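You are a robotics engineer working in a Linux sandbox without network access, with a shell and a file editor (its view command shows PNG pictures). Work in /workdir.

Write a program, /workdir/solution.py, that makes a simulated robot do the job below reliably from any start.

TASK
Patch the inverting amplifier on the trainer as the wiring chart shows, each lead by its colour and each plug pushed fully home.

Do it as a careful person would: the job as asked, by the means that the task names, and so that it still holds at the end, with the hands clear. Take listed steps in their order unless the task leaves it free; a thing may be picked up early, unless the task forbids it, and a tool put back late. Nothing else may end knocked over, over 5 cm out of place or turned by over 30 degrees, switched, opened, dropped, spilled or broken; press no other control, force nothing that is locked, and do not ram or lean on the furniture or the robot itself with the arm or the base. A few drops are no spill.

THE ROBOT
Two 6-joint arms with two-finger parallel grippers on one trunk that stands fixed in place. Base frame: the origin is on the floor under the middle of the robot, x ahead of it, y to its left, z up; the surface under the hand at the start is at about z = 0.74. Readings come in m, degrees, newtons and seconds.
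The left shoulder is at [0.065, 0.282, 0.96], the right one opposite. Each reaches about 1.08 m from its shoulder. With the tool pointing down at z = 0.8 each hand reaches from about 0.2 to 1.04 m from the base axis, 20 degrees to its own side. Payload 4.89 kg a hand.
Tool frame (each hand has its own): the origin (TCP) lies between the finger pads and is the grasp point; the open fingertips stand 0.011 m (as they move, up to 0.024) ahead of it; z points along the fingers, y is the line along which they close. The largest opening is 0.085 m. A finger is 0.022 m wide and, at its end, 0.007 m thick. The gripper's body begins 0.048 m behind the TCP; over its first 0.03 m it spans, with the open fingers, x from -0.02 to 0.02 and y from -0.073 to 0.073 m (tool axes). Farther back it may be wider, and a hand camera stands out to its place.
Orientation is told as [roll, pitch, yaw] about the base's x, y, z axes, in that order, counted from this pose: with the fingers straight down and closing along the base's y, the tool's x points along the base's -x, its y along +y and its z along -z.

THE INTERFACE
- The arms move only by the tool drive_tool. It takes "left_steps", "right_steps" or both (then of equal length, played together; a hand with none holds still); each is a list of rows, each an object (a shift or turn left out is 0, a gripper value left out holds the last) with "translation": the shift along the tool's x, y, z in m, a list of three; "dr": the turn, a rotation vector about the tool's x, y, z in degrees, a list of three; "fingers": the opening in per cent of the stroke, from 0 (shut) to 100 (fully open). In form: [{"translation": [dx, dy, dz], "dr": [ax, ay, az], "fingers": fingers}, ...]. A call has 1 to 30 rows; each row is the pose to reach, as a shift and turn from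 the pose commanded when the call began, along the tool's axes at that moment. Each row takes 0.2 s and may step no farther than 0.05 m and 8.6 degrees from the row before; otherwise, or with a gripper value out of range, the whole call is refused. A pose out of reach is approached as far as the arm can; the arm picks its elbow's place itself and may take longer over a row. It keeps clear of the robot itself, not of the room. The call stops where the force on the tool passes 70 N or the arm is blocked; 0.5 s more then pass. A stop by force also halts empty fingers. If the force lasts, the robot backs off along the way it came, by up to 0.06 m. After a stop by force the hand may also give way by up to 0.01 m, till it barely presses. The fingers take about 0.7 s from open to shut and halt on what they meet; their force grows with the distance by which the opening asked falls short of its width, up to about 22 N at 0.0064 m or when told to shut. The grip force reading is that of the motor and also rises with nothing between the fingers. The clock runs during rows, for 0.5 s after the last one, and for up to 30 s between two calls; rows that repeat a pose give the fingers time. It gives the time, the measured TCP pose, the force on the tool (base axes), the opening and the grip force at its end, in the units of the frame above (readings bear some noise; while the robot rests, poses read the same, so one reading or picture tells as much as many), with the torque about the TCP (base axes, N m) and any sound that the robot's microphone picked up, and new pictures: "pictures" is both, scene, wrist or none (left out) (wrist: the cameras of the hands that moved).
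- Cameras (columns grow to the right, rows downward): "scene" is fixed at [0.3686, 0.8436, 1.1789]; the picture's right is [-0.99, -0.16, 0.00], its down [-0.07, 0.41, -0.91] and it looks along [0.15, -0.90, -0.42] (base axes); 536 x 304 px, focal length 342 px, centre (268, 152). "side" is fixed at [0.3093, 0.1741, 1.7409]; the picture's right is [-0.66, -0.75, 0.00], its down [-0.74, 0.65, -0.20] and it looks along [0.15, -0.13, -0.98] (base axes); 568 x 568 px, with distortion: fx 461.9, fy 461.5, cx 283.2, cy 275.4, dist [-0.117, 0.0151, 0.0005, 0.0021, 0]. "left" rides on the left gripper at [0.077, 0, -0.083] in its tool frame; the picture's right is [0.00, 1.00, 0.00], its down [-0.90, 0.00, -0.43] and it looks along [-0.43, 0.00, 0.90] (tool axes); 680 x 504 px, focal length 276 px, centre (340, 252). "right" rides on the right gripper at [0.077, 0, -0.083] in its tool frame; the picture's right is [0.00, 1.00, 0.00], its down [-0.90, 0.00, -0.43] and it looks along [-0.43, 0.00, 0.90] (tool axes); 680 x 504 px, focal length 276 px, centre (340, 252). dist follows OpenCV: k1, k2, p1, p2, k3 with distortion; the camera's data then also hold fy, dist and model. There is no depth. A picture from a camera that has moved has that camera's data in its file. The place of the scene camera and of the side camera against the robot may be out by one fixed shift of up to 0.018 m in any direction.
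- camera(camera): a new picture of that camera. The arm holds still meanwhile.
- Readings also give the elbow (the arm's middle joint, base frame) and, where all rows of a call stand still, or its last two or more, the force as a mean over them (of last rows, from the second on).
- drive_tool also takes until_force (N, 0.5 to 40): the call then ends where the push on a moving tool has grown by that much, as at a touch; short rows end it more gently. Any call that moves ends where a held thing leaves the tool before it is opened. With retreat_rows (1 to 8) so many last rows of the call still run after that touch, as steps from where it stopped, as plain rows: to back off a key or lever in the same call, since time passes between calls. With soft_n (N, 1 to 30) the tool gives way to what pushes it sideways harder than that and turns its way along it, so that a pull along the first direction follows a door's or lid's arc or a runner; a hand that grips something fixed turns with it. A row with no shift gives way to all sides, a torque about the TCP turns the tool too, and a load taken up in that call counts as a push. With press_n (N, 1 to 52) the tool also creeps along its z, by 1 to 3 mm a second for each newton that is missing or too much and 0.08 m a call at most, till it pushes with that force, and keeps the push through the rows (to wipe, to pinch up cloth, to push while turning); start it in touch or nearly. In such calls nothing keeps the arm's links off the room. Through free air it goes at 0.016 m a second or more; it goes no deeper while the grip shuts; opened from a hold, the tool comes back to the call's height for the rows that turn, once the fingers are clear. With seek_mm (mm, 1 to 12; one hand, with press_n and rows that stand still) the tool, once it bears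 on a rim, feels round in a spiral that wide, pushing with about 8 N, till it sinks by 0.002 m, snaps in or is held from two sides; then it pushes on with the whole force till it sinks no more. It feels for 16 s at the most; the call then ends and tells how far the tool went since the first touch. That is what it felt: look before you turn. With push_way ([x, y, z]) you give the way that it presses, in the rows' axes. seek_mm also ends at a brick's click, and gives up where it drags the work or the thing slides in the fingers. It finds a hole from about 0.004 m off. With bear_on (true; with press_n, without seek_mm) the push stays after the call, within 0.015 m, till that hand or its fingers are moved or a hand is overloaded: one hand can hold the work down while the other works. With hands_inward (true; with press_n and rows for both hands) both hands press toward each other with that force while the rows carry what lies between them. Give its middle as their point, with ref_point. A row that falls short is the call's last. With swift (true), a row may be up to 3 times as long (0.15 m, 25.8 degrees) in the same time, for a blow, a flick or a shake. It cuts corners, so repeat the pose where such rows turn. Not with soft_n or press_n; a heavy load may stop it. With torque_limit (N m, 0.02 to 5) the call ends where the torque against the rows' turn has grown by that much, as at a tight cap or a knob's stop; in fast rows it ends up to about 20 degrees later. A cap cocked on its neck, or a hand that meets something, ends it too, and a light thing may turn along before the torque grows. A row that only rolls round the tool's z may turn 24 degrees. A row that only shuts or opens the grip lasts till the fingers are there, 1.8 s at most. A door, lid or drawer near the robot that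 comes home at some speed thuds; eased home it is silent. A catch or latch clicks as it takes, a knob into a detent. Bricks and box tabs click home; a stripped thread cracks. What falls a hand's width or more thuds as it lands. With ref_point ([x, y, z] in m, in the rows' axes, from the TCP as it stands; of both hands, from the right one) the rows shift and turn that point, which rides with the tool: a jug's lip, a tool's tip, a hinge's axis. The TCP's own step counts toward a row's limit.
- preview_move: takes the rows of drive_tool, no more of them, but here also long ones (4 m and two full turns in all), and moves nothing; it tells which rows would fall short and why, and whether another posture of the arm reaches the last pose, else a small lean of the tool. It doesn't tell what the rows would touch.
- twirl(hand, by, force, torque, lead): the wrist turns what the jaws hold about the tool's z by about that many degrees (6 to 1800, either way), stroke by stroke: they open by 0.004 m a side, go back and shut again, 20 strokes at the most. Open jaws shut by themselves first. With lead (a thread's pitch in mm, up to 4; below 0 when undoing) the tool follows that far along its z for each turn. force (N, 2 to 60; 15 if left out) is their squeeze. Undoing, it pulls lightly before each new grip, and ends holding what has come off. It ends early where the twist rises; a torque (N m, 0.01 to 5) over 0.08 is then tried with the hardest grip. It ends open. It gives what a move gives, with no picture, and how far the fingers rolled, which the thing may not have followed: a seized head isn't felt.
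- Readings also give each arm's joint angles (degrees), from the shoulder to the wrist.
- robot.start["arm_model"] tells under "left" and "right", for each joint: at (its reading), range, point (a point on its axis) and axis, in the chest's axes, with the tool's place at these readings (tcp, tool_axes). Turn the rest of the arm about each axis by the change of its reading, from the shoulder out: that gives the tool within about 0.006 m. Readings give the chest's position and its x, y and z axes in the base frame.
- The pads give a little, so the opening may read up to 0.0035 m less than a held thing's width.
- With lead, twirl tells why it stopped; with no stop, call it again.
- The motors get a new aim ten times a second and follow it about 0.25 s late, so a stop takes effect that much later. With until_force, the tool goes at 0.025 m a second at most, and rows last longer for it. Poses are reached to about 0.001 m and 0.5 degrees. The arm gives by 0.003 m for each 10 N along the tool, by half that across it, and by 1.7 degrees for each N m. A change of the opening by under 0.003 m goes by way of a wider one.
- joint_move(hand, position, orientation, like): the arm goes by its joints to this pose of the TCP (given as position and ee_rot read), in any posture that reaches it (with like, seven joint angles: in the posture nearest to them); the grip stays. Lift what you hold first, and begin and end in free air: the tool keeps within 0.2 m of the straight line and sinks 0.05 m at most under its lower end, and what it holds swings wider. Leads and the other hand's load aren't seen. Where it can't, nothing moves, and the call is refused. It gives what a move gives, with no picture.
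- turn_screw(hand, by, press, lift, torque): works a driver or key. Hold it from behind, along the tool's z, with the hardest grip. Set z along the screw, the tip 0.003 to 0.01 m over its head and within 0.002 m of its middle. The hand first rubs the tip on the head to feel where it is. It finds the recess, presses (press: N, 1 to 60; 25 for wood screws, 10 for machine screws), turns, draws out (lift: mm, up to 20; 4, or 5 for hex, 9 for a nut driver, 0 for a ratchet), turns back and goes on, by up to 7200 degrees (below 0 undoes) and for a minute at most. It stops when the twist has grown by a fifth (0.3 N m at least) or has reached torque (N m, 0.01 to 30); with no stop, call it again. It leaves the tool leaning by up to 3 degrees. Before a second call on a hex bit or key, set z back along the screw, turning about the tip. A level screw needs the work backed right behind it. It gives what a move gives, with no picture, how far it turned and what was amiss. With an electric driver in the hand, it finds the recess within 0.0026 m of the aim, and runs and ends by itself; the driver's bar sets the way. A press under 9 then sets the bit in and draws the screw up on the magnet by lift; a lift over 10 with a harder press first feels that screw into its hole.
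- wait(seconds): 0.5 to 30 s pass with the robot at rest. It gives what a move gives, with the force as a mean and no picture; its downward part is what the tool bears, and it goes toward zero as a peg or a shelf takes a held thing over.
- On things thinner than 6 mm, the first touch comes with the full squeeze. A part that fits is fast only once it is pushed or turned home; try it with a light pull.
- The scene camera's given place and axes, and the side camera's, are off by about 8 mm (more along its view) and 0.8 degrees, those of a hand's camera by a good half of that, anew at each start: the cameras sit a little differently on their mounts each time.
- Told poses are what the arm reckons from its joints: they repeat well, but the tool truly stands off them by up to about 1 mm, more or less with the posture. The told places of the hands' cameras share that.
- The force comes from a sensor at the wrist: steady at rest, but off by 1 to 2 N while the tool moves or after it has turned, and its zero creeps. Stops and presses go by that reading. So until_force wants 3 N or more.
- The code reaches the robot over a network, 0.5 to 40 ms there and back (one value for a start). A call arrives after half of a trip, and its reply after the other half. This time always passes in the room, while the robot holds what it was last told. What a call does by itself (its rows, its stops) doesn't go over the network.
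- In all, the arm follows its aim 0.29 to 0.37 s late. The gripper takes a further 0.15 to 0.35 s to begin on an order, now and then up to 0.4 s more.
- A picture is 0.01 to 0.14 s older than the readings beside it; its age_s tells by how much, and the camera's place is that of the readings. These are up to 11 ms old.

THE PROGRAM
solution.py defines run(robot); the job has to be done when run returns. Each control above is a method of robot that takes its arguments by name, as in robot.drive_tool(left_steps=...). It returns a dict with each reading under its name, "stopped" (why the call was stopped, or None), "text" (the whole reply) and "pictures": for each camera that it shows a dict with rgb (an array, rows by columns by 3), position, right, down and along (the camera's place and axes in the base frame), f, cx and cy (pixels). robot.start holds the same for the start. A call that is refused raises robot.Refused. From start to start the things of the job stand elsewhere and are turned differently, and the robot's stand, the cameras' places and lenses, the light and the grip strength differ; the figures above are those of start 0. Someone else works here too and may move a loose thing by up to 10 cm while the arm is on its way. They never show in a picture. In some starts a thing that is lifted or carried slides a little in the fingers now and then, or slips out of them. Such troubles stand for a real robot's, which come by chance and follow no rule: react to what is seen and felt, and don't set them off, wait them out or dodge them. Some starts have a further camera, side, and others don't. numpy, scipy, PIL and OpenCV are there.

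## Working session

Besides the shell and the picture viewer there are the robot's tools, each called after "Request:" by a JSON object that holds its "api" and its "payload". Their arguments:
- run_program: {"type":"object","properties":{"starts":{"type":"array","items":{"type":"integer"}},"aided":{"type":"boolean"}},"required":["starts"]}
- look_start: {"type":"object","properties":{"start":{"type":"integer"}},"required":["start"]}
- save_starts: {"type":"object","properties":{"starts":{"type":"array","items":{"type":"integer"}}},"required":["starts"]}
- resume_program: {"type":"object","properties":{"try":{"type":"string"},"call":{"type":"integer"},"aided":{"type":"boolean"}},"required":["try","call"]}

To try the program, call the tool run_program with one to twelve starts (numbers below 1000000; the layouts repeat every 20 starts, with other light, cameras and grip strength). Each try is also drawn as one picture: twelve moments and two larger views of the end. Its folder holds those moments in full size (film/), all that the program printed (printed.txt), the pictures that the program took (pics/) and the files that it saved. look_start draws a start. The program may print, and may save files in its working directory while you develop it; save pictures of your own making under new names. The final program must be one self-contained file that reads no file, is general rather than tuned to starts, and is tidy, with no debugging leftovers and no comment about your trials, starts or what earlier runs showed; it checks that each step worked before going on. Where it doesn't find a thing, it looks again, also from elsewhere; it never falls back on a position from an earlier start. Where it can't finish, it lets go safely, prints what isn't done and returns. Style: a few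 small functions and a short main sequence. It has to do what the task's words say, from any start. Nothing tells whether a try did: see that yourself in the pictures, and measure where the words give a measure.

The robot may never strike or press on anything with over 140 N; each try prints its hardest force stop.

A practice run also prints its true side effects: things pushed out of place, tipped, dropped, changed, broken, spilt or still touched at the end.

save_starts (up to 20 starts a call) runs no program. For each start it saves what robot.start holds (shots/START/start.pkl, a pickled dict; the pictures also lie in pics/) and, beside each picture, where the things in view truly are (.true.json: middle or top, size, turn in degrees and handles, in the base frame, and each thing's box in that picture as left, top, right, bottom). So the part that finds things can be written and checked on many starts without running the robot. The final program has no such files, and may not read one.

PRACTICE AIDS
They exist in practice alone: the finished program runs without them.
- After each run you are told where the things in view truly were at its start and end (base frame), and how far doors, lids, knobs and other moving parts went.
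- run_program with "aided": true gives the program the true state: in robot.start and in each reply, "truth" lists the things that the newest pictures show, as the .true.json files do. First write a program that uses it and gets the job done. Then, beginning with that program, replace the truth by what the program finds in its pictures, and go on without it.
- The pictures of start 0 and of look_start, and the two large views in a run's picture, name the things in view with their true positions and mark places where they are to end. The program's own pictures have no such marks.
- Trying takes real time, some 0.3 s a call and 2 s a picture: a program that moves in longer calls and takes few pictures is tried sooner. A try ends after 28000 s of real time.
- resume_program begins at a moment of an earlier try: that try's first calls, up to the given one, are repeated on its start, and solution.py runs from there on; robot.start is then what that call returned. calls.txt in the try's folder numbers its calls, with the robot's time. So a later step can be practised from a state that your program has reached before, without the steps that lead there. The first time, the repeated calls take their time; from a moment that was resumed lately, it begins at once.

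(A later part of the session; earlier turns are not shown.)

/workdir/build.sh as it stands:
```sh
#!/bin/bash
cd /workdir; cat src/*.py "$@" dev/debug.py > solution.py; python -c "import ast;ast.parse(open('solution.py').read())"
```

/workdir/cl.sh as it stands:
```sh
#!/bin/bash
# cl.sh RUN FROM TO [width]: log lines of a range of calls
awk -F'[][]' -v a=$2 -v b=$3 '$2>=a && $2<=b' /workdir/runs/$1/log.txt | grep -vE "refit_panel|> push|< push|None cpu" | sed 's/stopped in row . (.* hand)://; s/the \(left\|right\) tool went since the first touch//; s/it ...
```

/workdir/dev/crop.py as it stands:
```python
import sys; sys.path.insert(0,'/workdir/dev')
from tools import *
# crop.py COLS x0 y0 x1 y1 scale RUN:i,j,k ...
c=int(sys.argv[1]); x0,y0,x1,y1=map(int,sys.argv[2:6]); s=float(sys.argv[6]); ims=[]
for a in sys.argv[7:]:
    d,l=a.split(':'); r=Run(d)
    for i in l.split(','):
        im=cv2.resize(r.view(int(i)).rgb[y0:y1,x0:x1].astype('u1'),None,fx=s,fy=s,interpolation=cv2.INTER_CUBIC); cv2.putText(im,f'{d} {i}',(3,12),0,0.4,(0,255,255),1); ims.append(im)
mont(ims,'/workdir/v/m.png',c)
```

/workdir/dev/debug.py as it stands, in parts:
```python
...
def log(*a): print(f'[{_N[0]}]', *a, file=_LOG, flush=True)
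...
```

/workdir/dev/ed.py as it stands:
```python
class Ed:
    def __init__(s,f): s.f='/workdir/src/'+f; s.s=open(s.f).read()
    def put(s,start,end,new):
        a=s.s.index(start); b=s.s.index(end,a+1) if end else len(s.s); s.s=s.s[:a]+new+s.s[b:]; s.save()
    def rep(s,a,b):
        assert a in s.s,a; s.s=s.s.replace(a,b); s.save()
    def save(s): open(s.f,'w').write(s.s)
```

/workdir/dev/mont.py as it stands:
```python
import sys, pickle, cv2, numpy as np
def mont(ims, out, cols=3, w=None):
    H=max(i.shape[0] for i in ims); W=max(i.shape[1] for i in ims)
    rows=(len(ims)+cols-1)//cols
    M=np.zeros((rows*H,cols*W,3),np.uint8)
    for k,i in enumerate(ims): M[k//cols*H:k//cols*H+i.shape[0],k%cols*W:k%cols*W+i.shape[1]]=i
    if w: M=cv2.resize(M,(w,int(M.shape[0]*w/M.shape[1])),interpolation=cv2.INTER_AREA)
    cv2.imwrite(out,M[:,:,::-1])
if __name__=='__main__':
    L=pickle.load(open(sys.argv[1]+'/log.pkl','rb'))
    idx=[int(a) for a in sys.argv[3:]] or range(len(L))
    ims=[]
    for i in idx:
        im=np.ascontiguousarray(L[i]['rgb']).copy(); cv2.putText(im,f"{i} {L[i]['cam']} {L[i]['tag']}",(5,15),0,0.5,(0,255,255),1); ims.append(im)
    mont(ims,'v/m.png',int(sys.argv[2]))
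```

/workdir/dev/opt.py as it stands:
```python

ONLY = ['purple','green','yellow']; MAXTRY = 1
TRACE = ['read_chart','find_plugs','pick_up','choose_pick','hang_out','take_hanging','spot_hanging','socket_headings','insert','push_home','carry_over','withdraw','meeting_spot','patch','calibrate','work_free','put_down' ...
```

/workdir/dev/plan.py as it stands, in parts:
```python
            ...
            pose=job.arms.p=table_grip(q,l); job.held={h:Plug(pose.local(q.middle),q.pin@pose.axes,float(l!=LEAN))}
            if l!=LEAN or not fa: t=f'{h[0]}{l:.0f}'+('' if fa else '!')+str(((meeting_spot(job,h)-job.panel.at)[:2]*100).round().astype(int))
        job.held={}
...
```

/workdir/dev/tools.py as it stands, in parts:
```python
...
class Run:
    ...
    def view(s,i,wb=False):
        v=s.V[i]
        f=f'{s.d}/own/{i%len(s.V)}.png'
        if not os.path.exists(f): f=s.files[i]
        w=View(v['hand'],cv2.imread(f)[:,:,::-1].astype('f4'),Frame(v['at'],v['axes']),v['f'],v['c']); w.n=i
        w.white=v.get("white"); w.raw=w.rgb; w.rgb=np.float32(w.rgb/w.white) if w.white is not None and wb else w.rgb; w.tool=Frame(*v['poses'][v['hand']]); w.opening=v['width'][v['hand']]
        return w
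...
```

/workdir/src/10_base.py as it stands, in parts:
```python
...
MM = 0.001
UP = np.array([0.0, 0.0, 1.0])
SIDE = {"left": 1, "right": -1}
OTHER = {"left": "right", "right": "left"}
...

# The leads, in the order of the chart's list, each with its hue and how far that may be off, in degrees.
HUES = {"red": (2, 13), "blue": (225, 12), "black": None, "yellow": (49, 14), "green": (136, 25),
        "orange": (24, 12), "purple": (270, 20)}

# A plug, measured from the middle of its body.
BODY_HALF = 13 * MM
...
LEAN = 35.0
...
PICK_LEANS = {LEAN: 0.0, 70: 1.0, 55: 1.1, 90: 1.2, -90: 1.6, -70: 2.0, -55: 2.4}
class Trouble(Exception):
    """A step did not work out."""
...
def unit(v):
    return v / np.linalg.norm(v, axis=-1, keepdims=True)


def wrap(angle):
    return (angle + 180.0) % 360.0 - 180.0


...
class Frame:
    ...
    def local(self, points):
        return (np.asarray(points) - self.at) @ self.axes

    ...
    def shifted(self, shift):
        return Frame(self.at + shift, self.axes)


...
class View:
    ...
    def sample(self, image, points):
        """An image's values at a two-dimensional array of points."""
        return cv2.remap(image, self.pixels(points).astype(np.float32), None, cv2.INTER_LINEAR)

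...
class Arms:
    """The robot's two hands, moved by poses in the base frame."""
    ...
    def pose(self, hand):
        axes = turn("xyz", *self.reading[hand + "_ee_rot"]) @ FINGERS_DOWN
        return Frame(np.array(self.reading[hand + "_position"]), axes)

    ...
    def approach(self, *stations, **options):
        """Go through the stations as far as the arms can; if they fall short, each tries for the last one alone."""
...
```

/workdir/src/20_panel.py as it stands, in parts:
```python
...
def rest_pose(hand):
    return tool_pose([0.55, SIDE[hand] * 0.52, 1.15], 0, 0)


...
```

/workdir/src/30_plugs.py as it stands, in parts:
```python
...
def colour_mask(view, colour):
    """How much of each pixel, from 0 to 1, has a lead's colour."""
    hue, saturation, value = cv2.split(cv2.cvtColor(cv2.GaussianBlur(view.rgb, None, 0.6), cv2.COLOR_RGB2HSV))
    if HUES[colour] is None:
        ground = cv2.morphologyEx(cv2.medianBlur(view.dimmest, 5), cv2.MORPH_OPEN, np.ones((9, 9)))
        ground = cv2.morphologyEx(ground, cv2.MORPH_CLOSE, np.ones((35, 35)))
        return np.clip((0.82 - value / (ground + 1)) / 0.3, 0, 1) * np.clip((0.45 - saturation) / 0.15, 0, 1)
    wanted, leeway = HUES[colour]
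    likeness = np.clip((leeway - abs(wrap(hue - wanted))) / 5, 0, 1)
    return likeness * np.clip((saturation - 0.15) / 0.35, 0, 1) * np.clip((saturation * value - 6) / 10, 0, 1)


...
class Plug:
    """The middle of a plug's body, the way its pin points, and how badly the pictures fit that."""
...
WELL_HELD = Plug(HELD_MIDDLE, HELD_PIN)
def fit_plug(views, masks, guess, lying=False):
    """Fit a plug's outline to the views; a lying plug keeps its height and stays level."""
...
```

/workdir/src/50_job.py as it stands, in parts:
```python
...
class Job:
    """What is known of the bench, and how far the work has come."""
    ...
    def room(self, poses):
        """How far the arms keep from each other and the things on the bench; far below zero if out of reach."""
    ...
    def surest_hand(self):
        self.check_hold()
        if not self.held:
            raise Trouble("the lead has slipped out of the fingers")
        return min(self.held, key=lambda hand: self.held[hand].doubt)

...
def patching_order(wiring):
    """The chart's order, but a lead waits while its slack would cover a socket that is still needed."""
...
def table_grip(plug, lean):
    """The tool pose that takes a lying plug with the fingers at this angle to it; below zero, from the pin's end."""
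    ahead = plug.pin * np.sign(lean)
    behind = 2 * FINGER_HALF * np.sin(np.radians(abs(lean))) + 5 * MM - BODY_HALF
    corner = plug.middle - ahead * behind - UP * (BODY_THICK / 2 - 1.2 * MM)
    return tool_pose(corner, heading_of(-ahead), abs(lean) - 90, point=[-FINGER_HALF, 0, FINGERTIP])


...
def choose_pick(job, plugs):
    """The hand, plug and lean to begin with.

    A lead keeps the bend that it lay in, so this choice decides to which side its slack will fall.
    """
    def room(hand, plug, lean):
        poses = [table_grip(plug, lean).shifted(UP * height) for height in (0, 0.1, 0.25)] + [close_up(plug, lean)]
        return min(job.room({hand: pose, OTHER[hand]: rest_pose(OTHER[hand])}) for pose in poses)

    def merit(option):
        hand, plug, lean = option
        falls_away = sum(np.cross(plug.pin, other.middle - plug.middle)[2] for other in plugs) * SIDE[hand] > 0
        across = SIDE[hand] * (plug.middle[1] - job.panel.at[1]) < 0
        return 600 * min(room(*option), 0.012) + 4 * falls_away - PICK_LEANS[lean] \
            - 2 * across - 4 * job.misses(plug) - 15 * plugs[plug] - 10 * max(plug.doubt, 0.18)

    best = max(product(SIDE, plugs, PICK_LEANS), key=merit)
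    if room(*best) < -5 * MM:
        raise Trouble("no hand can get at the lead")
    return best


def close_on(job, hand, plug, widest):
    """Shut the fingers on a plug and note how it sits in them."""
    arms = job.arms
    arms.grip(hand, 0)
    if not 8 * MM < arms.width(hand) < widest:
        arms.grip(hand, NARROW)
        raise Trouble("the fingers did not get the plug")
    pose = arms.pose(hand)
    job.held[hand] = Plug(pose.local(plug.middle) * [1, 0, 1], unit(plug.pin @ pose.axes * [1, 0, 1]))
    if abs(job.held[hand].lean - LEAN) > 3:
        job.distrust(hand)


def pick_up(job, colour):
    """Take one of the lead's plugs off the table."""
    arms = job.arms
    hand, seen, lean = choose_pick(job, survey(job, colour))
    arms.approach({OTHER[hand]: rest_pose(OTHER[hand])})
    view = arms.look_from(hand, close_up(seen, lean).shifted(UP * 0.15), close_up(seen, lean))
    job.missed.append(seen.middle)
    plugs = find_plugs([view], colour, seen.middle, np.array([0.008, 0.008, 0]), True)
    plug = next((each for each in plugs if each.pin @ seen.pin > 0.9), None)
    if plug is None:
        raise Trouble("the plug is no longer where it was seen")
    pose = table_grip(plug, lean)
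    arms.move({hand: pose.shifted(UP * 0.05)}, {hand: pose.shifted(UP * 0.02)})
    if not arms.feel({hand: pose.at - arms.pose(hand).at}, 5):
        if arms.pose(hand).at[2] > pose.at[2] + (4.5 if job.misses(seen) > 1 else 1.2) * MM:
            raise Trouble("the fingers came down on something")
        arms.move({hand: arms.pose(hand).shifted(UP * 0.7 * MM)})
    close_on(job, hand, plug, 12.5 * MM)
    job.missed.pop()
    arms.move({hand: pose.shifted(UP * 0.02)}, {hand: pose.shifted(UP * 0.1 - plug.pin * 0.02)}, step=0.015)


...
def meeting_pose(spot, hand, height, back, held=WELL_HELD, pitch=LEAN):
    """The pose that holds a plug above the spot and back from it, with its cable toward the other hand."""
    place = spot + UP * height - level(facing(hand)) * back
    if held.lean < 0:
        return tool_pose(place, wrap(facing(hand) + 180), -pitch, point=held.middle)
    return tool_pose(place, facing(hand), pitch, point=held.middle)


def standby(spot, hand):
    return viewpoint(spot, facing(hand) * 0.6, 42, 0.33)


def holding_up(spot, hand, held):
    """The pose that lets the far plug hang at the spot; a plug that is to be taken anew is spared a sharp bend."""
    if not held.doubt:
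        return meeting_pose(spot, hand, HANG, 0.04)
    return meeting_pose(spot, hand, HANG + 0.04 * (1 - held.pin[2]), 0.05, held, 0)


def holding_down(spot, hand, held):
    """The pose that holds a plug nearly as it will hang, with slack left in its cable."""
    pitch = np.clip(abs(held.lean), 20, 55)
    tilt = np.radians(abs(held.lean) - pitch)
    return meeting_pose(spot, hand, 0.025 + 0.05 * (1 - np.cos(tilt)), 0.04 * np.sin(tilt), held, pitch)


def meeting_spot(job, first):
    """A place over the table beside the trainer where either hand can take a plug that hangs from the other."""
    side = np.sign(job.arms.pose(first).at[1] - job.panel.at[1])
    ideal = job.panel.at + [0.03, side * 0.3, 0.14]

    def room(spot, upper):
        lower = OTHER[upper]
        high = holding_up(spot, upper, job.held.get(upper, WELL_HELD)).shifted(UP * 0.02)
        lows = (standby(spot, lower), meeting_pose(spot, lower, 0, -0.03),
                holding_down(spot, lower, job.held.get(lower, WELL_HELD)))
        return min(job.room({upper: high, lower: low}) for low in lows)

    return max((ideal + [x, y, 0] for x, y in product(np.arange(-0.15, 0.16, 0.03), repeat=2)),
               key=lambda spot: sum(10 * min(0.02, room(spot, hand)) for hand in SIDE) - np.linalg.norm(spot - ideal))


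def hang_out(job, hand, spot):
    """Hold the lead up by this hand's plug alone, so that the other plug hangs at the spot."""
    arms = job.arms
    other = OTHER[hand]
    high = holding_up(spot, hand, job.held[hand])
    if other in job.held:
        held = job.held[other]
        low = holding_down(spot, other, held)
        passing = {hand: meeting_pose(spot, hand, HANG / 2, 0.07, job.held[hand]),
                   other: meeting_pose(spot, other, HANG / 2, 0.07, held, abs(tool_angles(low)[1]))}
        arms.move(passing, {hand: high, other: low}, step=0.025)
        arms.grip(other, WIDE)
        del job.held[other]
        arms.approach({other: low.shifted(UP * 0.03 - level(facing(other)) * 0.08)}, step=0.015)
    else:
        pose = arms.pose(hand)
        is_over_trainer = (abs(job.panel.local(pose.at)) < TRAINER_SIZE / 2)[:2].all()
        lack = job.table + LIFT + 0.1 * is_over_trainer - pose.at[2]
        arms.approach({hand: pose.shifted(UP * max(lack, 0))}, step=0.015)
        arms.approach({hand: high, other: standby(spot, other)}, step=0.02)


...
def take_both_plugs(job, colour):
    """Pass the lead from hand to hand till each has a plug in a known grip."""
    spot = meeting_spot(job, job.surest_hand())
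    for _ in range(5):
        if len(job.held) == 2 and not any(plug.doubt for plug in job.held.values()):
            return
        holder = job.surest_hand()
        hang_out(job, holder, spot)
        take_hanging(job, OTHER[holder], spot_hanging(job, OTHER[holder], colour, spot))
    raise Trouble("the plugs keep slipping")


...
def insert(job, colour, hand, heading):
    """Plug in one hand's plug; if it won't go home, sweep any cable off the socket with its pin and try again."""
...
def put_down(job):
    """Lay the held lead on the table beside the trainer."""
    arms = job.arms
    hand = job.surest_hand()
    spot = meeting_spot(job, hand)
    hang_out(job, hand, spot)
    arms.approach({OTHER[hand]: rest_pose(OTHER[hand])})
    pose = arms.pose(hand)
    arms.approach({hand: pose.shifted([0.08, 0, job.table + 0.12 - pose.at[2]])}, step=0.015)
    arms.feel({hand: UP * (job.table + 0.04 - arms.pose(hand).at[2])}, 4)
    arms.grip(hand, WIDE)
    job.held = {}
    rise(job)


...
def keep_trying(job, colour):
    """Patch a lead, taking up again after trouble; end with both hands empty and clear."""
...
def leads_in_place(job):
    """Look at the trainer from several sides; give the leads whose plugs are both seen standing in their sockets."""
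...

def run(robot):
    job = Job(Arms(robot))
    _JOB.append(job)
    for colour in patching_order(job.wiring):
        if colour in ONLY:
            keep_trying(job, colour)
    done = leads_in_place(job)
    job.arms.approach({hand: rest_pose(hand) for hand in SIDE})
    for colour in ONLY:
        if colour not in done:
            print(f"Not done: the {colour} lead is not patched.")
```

View /workdir/v/m.png

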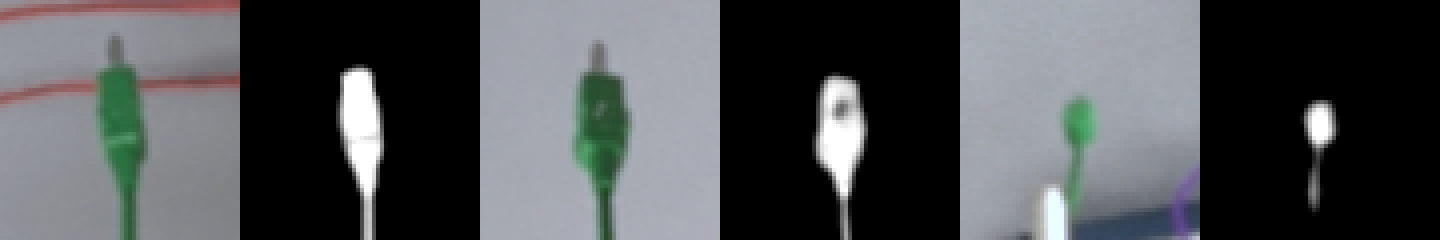

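```bash
cd /workdir && cat dev/eval.py dev/mkset.py; cat > dev/h2.py <<'E'
import sys,re; sys.path.insert(0,'/workdir/dev')
from tools import *
import collections
S=collections.defaultdict(list); SET=[]
for d in sorted(glob.glob('runs/01[468]_*')):
    r=Run(d); L=open(r.d+'/log.txt').read().splitlines(); pics=[]; col=None
    for l in L:
        m=re.search(r'> spot_hanging \[., (\w+), (\w+)',l)
        if m: col=m.group(2); pics=[]
        if re.search(r'[<!] +spot_hanging',l): col=None
        m=re.search(r'pic (\d+)',l)
        if m: pics.append(int(m.group(1)))
        m=re.search(r'< find_plugs \[P\(\[([^\]]*)\] \[([^\]]*)\] d([\d.]*)',l)
        if m and col:
            mid=np.array(m.group(1).split(),float); pin=np.array(m.group(2).split(),float)
            try: V=[r.view(i,True) for i in pics[-3:]]
            except Exception: continue
            SET.append((d,col,pics[-3:],mid,pin,float(m.group(3))))
            for v in V[:2]:
                hsv=cv2.cvtColor(v.rgb,cv2.COLOR_RGB2HSV)
                S[col].append(np.median(v.sample(hsv,(mid+np.outer(np.arange(-10,11)*MM,pin))[None])[0],axis=0))
        if 'find_plugs [' in l and '<' in l: pics=[]
pickle.dump(SET,open('dev/hang.pkl','wb'))
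for c,a in S.items():
    a=np.array(a); print(c,len(a),np.percentile(a[:,1],[5,50,95]).round(2),'doubt',np.percentile([s[5] for s in SET if s[1]==c],[5,50,95]).round(2))
E
python dev/h2.py
```

```text
import sys; sys.path.insert(0,'/workdir/dev'); import tools; from tools import *
from multiprocessing import Pool
cv2.setNumThreads(1)
S=pickle.load(open('/workdir/dev/set.pkl','rb'))
seen=set(); U=[]
for s in S:
    if s['d'][:3] in('007','008','009','010','011','012') and s['d'].endswith('20'): continue
    if s['d'][:3] in ('013','009') and s.get('col')!='black': continue
    for c in ([s['col']] if 'col' in s else ['black','yellow']):
        if c in('orange','purple'): continue
        U.append((s,c))
def one(a):
    s,c=a; r=Run(s['d']); v=r.view(s['i']); v.rgb=np.float32(v.rgb/s['white'])
    T=[np.array(p) for k,p in s['plugs'] if k==c]; out=[]
    spot=s['panel']+[0,SIDE[v.hand]*0.28,-0.045]; reach=np.array([0.38,0.26,0])
    if s['kind']=='close':
        if not T: return []
        t=min(T,key=lambda p:np.linalg.norm(v.pixels(p)-v.centre)); T=[t]; spot=np.array([t[0],t[1],spot[2]]); reach=np.array([.008,.008,0])
    P=tools.find_plugs([v],c,spot,reach,True)
    for t in T:
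        if not v.shows(t+np.array([[.03,0,0],[-.03,0,0],[0,.03,0],[0,-.03,0]])).all() or (abs(t-spot)[:2]>reach[:2]+1e-6).any(): continue
        m=[p for p in P if np.linalg.norm(p.middle-t)<0.012]
        if m:
            p=m[0]; d=(t-p.middle-p.pin*.003)*1000; out.append((c,s['kind'],'T',p.doubt,d@p.pin,d@np.cross(UP,p.pin),s['d'],s['i']))
        else: out.append((c,s['kind'],'M',1,0,0,s['d'],s['i']))
    if s['kind']=='survey':
        for p in P:
            if all(np.linalg.norm(p.middle-t)>0.012 for t in T): out.append((c,s['kind'],'F',p.doubt,*p.middle[:2],s['d'],s['i']))
    return out
def ev():
    with Pool(2) as p: R=sum(p.map(one,U),[])
    for name,f in (('black',lambda c:c=='black'),('col',lambda c:c!='black')):
        for k in('survey','close'):
            a=np.array([x[3:6] for x in R if f(x[0]) and x[1]==k and x[2]=='T'])
            print(name,k,len(a),'doubt',np.percentile(a[:,0],[50,90,100]).round(2),'ax',np.percentile(a[:,1],[0,50,100]).round(1),'lat',np.percentile(a[:,2],[0,50,100]).round(1),'miss',[x[6:] for x in R if f(x[0]) and x[1]==k and x[2]=='M'][:4],'FP',[(round(float(x[3]),2),x[6][9:],x[7]) for x in sorted([x for x in R if f(x[0]) and x[1]==k and x[2]=='F'],key=lambda x:x[3])[:4]])
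if __name__=='__main__': ev()
import sys,json; sys.path.insert(0,'/workdir/dev'); from tools import *
S=[]
def things(T): return T if isinstance(T,list) else [t for v in T.values() for t in v]
for d in sorted(os.listdir('runs')):
    if d<'006' or not os.path.exists(f'runs/{d}/views.pkl'): continue
    r=Run(d); s=int(d.split('start')[1])%20
    if d.startswith('006'):
        n=[x for x in r.notes if x[0]=='panel']
        if not n: continue
        P=Frame(n[0][1],n[0][2]); th={}
        for f in glob.glob(f'shots/{s}/pics/*.true.json'):
            for t in json.load(open(f))['things']:
                if 'plug' in t['name']: th[(t['name'].split()[0],tuple(t['centre']))]=t
        for i in range(len(r.V)-6,len(r.V)-2):
            v=r.view(i); k=[j for j in range(1,15) if r.V[j]['hand']==v.hand][-1]; w=r.view(k); w=np.median(w.flat(w.rgb,P,0.05,2*MM),axis=(0,1)); w/=w[1]
            S.append(dict(d=d,i=i,white=w,plugs=list(th),kind='survey',panel=P.at))
    else:
        tr={n[1]:n[2] for n in r.notes if n[0]=='truth'}
        import re
        m=re.search(r'< calibrate F\(\[([^\]]*)\]',open(f'runs/{d}/log.txt').read())
        if not m: continue
        for i,v in enumerate(r.V):
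            if 'pick_up' in v['tag'] and i in tr and v.get('white') is not None:
                pl=sorted({(t['name'].split()[0],tuple(t['centre'])) for t in things(tr[i]) if 'plug' in t['name'] and 'centre' in t and t['centre'][2]<0.755})
                S.append(dict(d=d,i=i,white=v['white'],plugs=pl,kind='close' if v['at'][2]<0.99 else 'survey',panel=np.array(m.group(1).split(),float),col=v['tag'].split('pick_up:')[1].split('/')[0]))
pickle.dump(S,open('dev/set.pkl','wb')); print(len(S),sum(s['kind']=='close' for s in S))Traceback (most recent call last):
  File "/workdir/dev/h2.py", line 6, in <module>
    r=Run(d); L=open(r.d+'/log.txt').read().splitlines(); pics=[]; col=None
  File "/workdir/dev/tools.py", line 9, in __init__
    s.V,s.notes=pickle.load(open(s.d+'/views.pkl','rb'))
                            ~~~~^^^^^^^^^^^^^^^^^^^^^^^
FileNotFoundError: [Errno 2] No such file or directory: 'runs/016_start19/views.pkl'
```

```bash
cd /workdir && sed -i "s|^    r=Run(d); L=open|    if not os.path.exists(d+'/views.pkl'): continue\n    r=Run(d); L=open|" dev/h2.py && python dev/h2.py; cat > dev/h3.py <<'E'
import sys; sys.path.insert(0,'/workdir/dev'); import tools; from tools import *
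from multiprocessing import Pool
cv2.setNumThreads(1)
SET=pickle.load(open('dev/hang.pkl','rb'))
def cm(view,colour,lo,hi,hw):
    hue, saturation, value = cv2.split(cv2.cvtColor(cv2.GaussianBlur(view.rgb, None, 0.6), cv2.COLOR_RGB2HSV))
    wanted, leeway = HUES[colour][:2]
    likeness = np.clip((leeway+hw - abs(wrap(hue - wanted))) / 5, 0, 1)
    return likeness * np.clip((saturation - lo) / (hi-lo), 0, 1) * np.clip((saturation * value - 6) / 10, 0, 1)
P=[(.15,.5,0),(.12,.35,0),(.1,.3,0),(.1,.3,10)]
def one(s):
    d,col,pics,mid,pin,_=s; r=Run(d); V=[r.view(i,True) for i in pics]
    return [fit_plug(V,[[cm(v,col,*p)] for v in V],Plug(mid,pin)).doubt for p in P]
if __name__=='__main__':
    S=[s for s in SET if s[1]!='black']
    with Pool(2) as p: R=p.map(one,S)
    for c in HUES:
        a=np.array([x for x,s in zip(R,S) if s[1]==c])
        if len(a): print(c,np.median(a,0).round(2),np.percentile(a,90,axis=0).round(2))
E
time python dev/h3.py
```

```text
red 34 [0.69 0.72 0.76] doubt [0.07 0.07 0.1 ]
blue 32 [0.71 0.74 0.77] doubt [0.04 0.05 0.07]
black 28 [0.04 0.06 0.09] doubt [0.06 0.07 0.08]
purple 124 [0.56 0.62 0.66] doubt [0.07 0.11 0.3 ]
orange 32 [0.63 0.83 0.87] doubt [0.06 0.06 0.21]
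green 68 [0.49 0.59 0.64] doubt [0.08 0.12 0.19]
yellow 104 [0.67 0.83 0.9 ] doubt [0.05 0.12 0.28]
red [0.07 0.06 0.06 0.05] [0.1  0.09 0.09 0.07]
blue [0.05 0.07 0.08 0.08] [0.06 0.07 0.08 0.08]
yellow [0.1  0.11 0.11 0.11] [0.22 0.23 0.24 0.24]
green [0.11 0.08 0.07 0.06] [0.18 0.11 0.09 0.09]
orange [0.06 0.07 0.07 0.07] [0.08 0.09 0.09 0.09]
purple [0.11 0.12 0.13 0.12] [0.27 0.27 0.27 0.26]
real	2m9.141s
user	4m3.109s
sys	0m12.242s
```

```bash
cd /workdir && ./cl.sh 018_start1 30 42 100 | grep -B3 "< read_chart" | head; python dev/crop.py 1 100 40 600 300 2.6 018_start1:16 && python - <<'E'
import cv2
m=cv2.imread('/workdir/v/m.png'); cv2.imwrite('/workdir/v/m.png',m[::-1,::-1])
E
```

```text
[37] t52 l [0.551, 0.5202, 1.1502] F[0.2, 0.2, -0.3] w0.0235 
[38] t56 r [0.5696, 0.1653, 1.0676] F[0.2, -2.0, -0.3] w0.0235 
[39] pic 17 right
[39] < read_chart [F([0.7648 0.3076 0.858 ] z[-0.86 0.14 0.5 ] h-9.0), {red: {left: [0.07 0.125 0. ]
```

View /workdir/v/m.png

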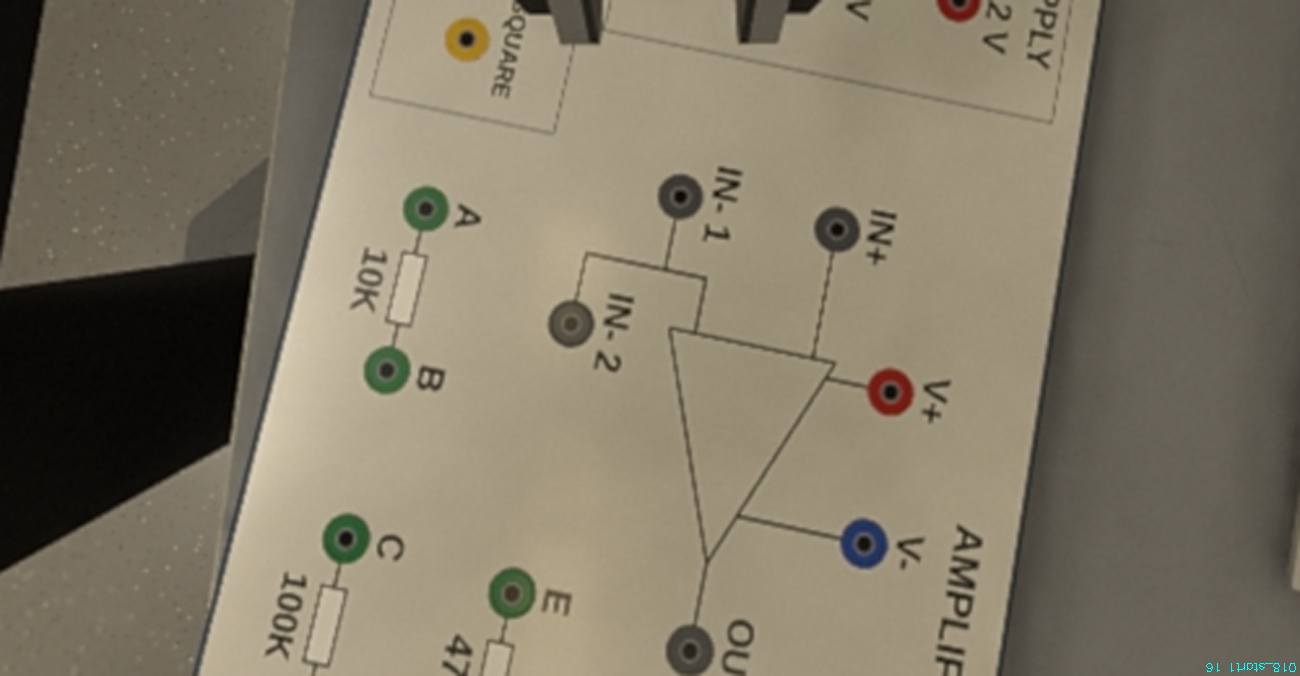

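```bash
cd /workdir && python dev/crop.py 1 150 40 550 300 2.6 018_start1:17 && python - <<'E'
import cv2
m=cv2.imread('/workdir/v/m.png'); cv2.imwrite('/workdir/v/m.png',m[::-1,::-1])
E
```

```text
(no output)
```

View /workdir/v/m.png

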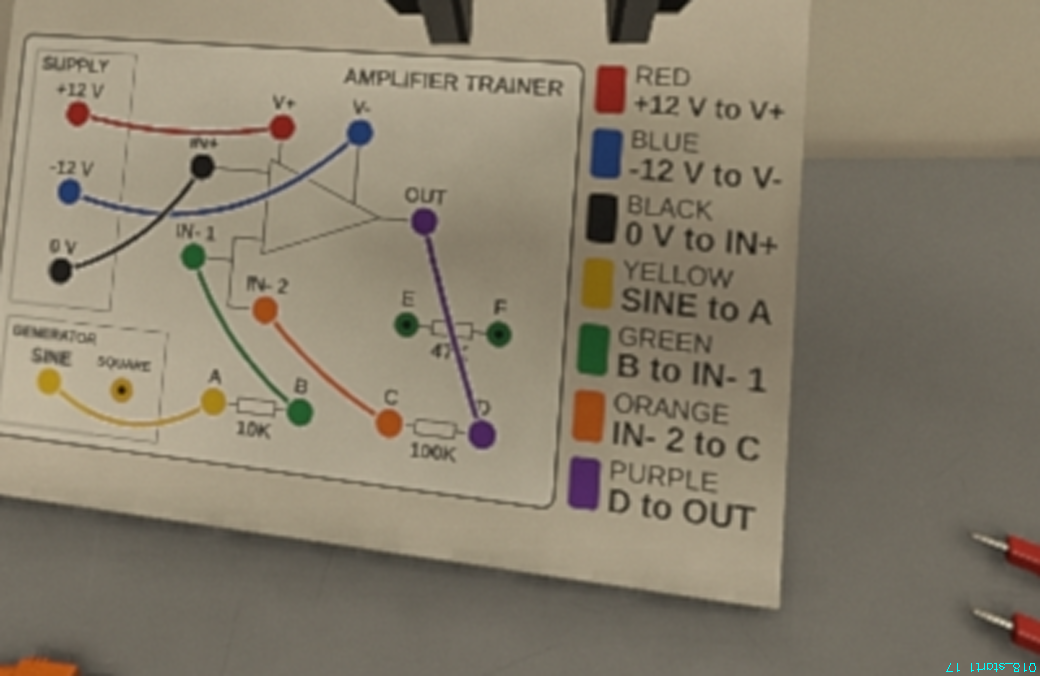

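```bash
cd /workdir && python - <<'E'
import sys; sys.path.insert(0,'dev')
from ed import Ed
e=Ed('10_base.py')
e.put('# The leads, in the order','# A plug, measured','''# The leads' colours: the hue and how far it may be off, in degrees, and the saturation that counts in full.
HUES = {"red": (2, 13, 0.45), "blue": (225, 12, 0.5), "black": None, "yellow": (49, 14, 0.5),
        "green": (136, 32, 0.34), "orange": (24, 12, 0.5), "purple": (270, 20, 0.48)}

''')
e=Ed('30_plugs.py')
e.rep('''    wanted, leeway = HUES[colour]
''','''    wanted, leeway, full = HUES[colour]
''')
e.rep("np.clip((saturation - 0.15) / 0.35, 0, 1)","np.clip((saturation / full - 0.3) / 0.7, 0, 1)")
e=Ed('50_job.py')
e.put('    best = max(product(SIDE, plugs, PICK_LEANS), key=merit)','def close_on','''    options = [option for option in sorted(product(SIDE, plugs, PICK_LEANS), key=merit, reverse=True)
               if room(*option) > -5 * MM]
    if not options:
        raise Trouble("no hand can get at the lead")
    for hand, plug, lean in options:
        held = {hand: in_fingers(table_grip(plug, lean), plug)}
        if meeting_room(job, held, meeting_spot(job, held, plug.middle)) > -5 * MM:
            return hand, plug, lean
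    return options[0]


def in_fingers(pose, plug):
    """How a plug sits in a hand that shuts on it at this pose; in doubt if that will not do for plugging in."""
    held = Plug(pose.local(plug.middle) * [1, 0, 1], unit(plug.pin @ pose.axes * [1, 0, 1]))
    return replace(held, doubt=float(abs(held.lean - LEAN) > 3))


''')
e.put('    pose = arms.pose(hand)\n    job.held[hand] = Plug(pose.local','def pick_up','''    job.held[hand] = in_fingers(arms.pose(hand), plug)


''')
e.put('def meeting_spot','def hang_out','''def meeting_room(job, held, spot):
    """The room that the arms have if either hand takes a plug that hangs from the other at this spot."""
    rooms = []
    for upper, lower in OTHER.items():
        high = holding_up(spot, upper, held.get(upper, WELL_HELD)).shifted(UP * 0.02)
        lows = (standby(spot, lower), meeting_pose(spot, lower, 0, -0.03),
                holding_down(spot, lower, held.get(lower, WELL_HELD)))
        rooms.append(min(0.02, *(job.room({upper: high, lower: low}) for low in lows)))
    return np.mean(rooms)


def meeting_spot(job, held, near):
    """A roomy place for the hands to meet, over the table on the side of the trainer that is near a given place."""
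    ideal = job.panel.at + [0.03, np.sign(near[1] - job.panel.at[1]) * 0.3, 0.14]
    return max((ideal + [x, y, 0] for x, y in product(np.arange(-0.15, 0.16, 0.03), repeat=2)),
               key=lambda spot: 20 * meeting_room(job, held, spot) - np.linalg.norm(spot - ideal))


''')
e.rep("spot = meeting_spot(job, job.surest_hand())","spot = meeting_spot(job, job.held, job.arms.pose(job.surest_hand()).at)")
e.rep("spot = meeting_spot(job, hand)","spot = meeting_spot(job, job.held, arms.pose(hand).at)")
e.put('def run(robot)',None,'''def set_up(arms):
    """Find the trainer and read the chart, looking anew if that fails."""
    for _ in range(2):
        with suppress(Trouble):
            return Job(arms)
    return Job(arms)


def run(robot):
    arms = Arms(robot)
    done = []
    try:
        job = set_up(arms)
        _JOB.append(job)
        for colour in patching_order(job.wiring) * 2:
            if colour not in job.patched and colour in ONLY:
                keep_trying(job, colour)
        done = leads_in_place(job)
        arms.approach({hand: rest_pose(hand) for hand in SIDE})
    except Trouble as trouble:
        print(f"Stopped: {trouble}.")
    for colour in ONLY:
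        if colour not in done:
            print(f"Not done: the {colour} lead is not seen patched.")
''')
E
sed -i 's/meeting_spot(job,h)/meeting_spot(job,job.held,q.middle)/' dev/plan.py; time python dev/plan.py; python dev/eval.py
```

```text
8 [0.38 0.09] pur:r90[  6 -30] yel:l-55[ 3 30](-104,-4;12)
2 [0.5  0.04] pur:r90[  3 -30] yel:l-70[ 3 30](-66,-6;12)
19 [ 0.41 -0.03] pur:l-90[  3 -15] gre:r90[  3 -30] yel:l-90[ 3 30](-70,0;12)
14 [0.37 0.08] pur:r-90[  6 -30] gre:r70[  6 -30] yel:l-55![ 3 30](-108,82;5)
1 [0.42 0.13] pur:r70[  3 -30] yel:(-87,73;5)
9 [0.54 0.11] yel:(-65,-5;12)
7 [ 0.64 -0.02] pur:r70[  0 -27] yel:(-56,4;12)
6 [0.61 0.13] yel:(-59,1;12)
4 [0.48 0.12] yel:(-76,4;12)
3 [0.5 0.1] blu:l70[ 3 27] yel:(-65,-5;12)
5 [0.56 0.02] yel:(-60,-0;12)
0 [0.49 0.04] yel:(-55,5;12)
black survey 26 doubt [0.12 0.21 0.24] ax [-1.   0.8  1.9] lat [-1.6 -0.4  0.5] miss [] FP [(0.31, '2', 42), (0.32, '2', 38)]
black close 9 doubt [0.2  0.24 0.28] ax [-0.1  0.8  1.7] lat [-2.2 -0.9 -0.2] miss [] FP []
col survey 80 doubt [0.05 0.08 0.11] ax [-0.8  0.7  2.3] lat [-2.  -0.2  1.1] miss [] FP [(0.21, '2', 98), (0.22, '2', 100), (0.22, '2', 94), (0.23, '2', 96)]
col close 19 doubt [0.03 0.05 0.09] ax [-0.8  0.3  1.4] lat [-0.9  0.   1. ] miss [] FP []
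real	1m34.249s
user	1m34.334s
sys	0m0.100s
```

```bash
cd /workdir && sed -i "s/^ONLY = .*/ONLY = list(HUES); MAXTRY = 3/" dev/opt.py && ./build.sh dev/opt.py && python -c "import solution" ; rm -f log.txt
```

```text
(no output)
```

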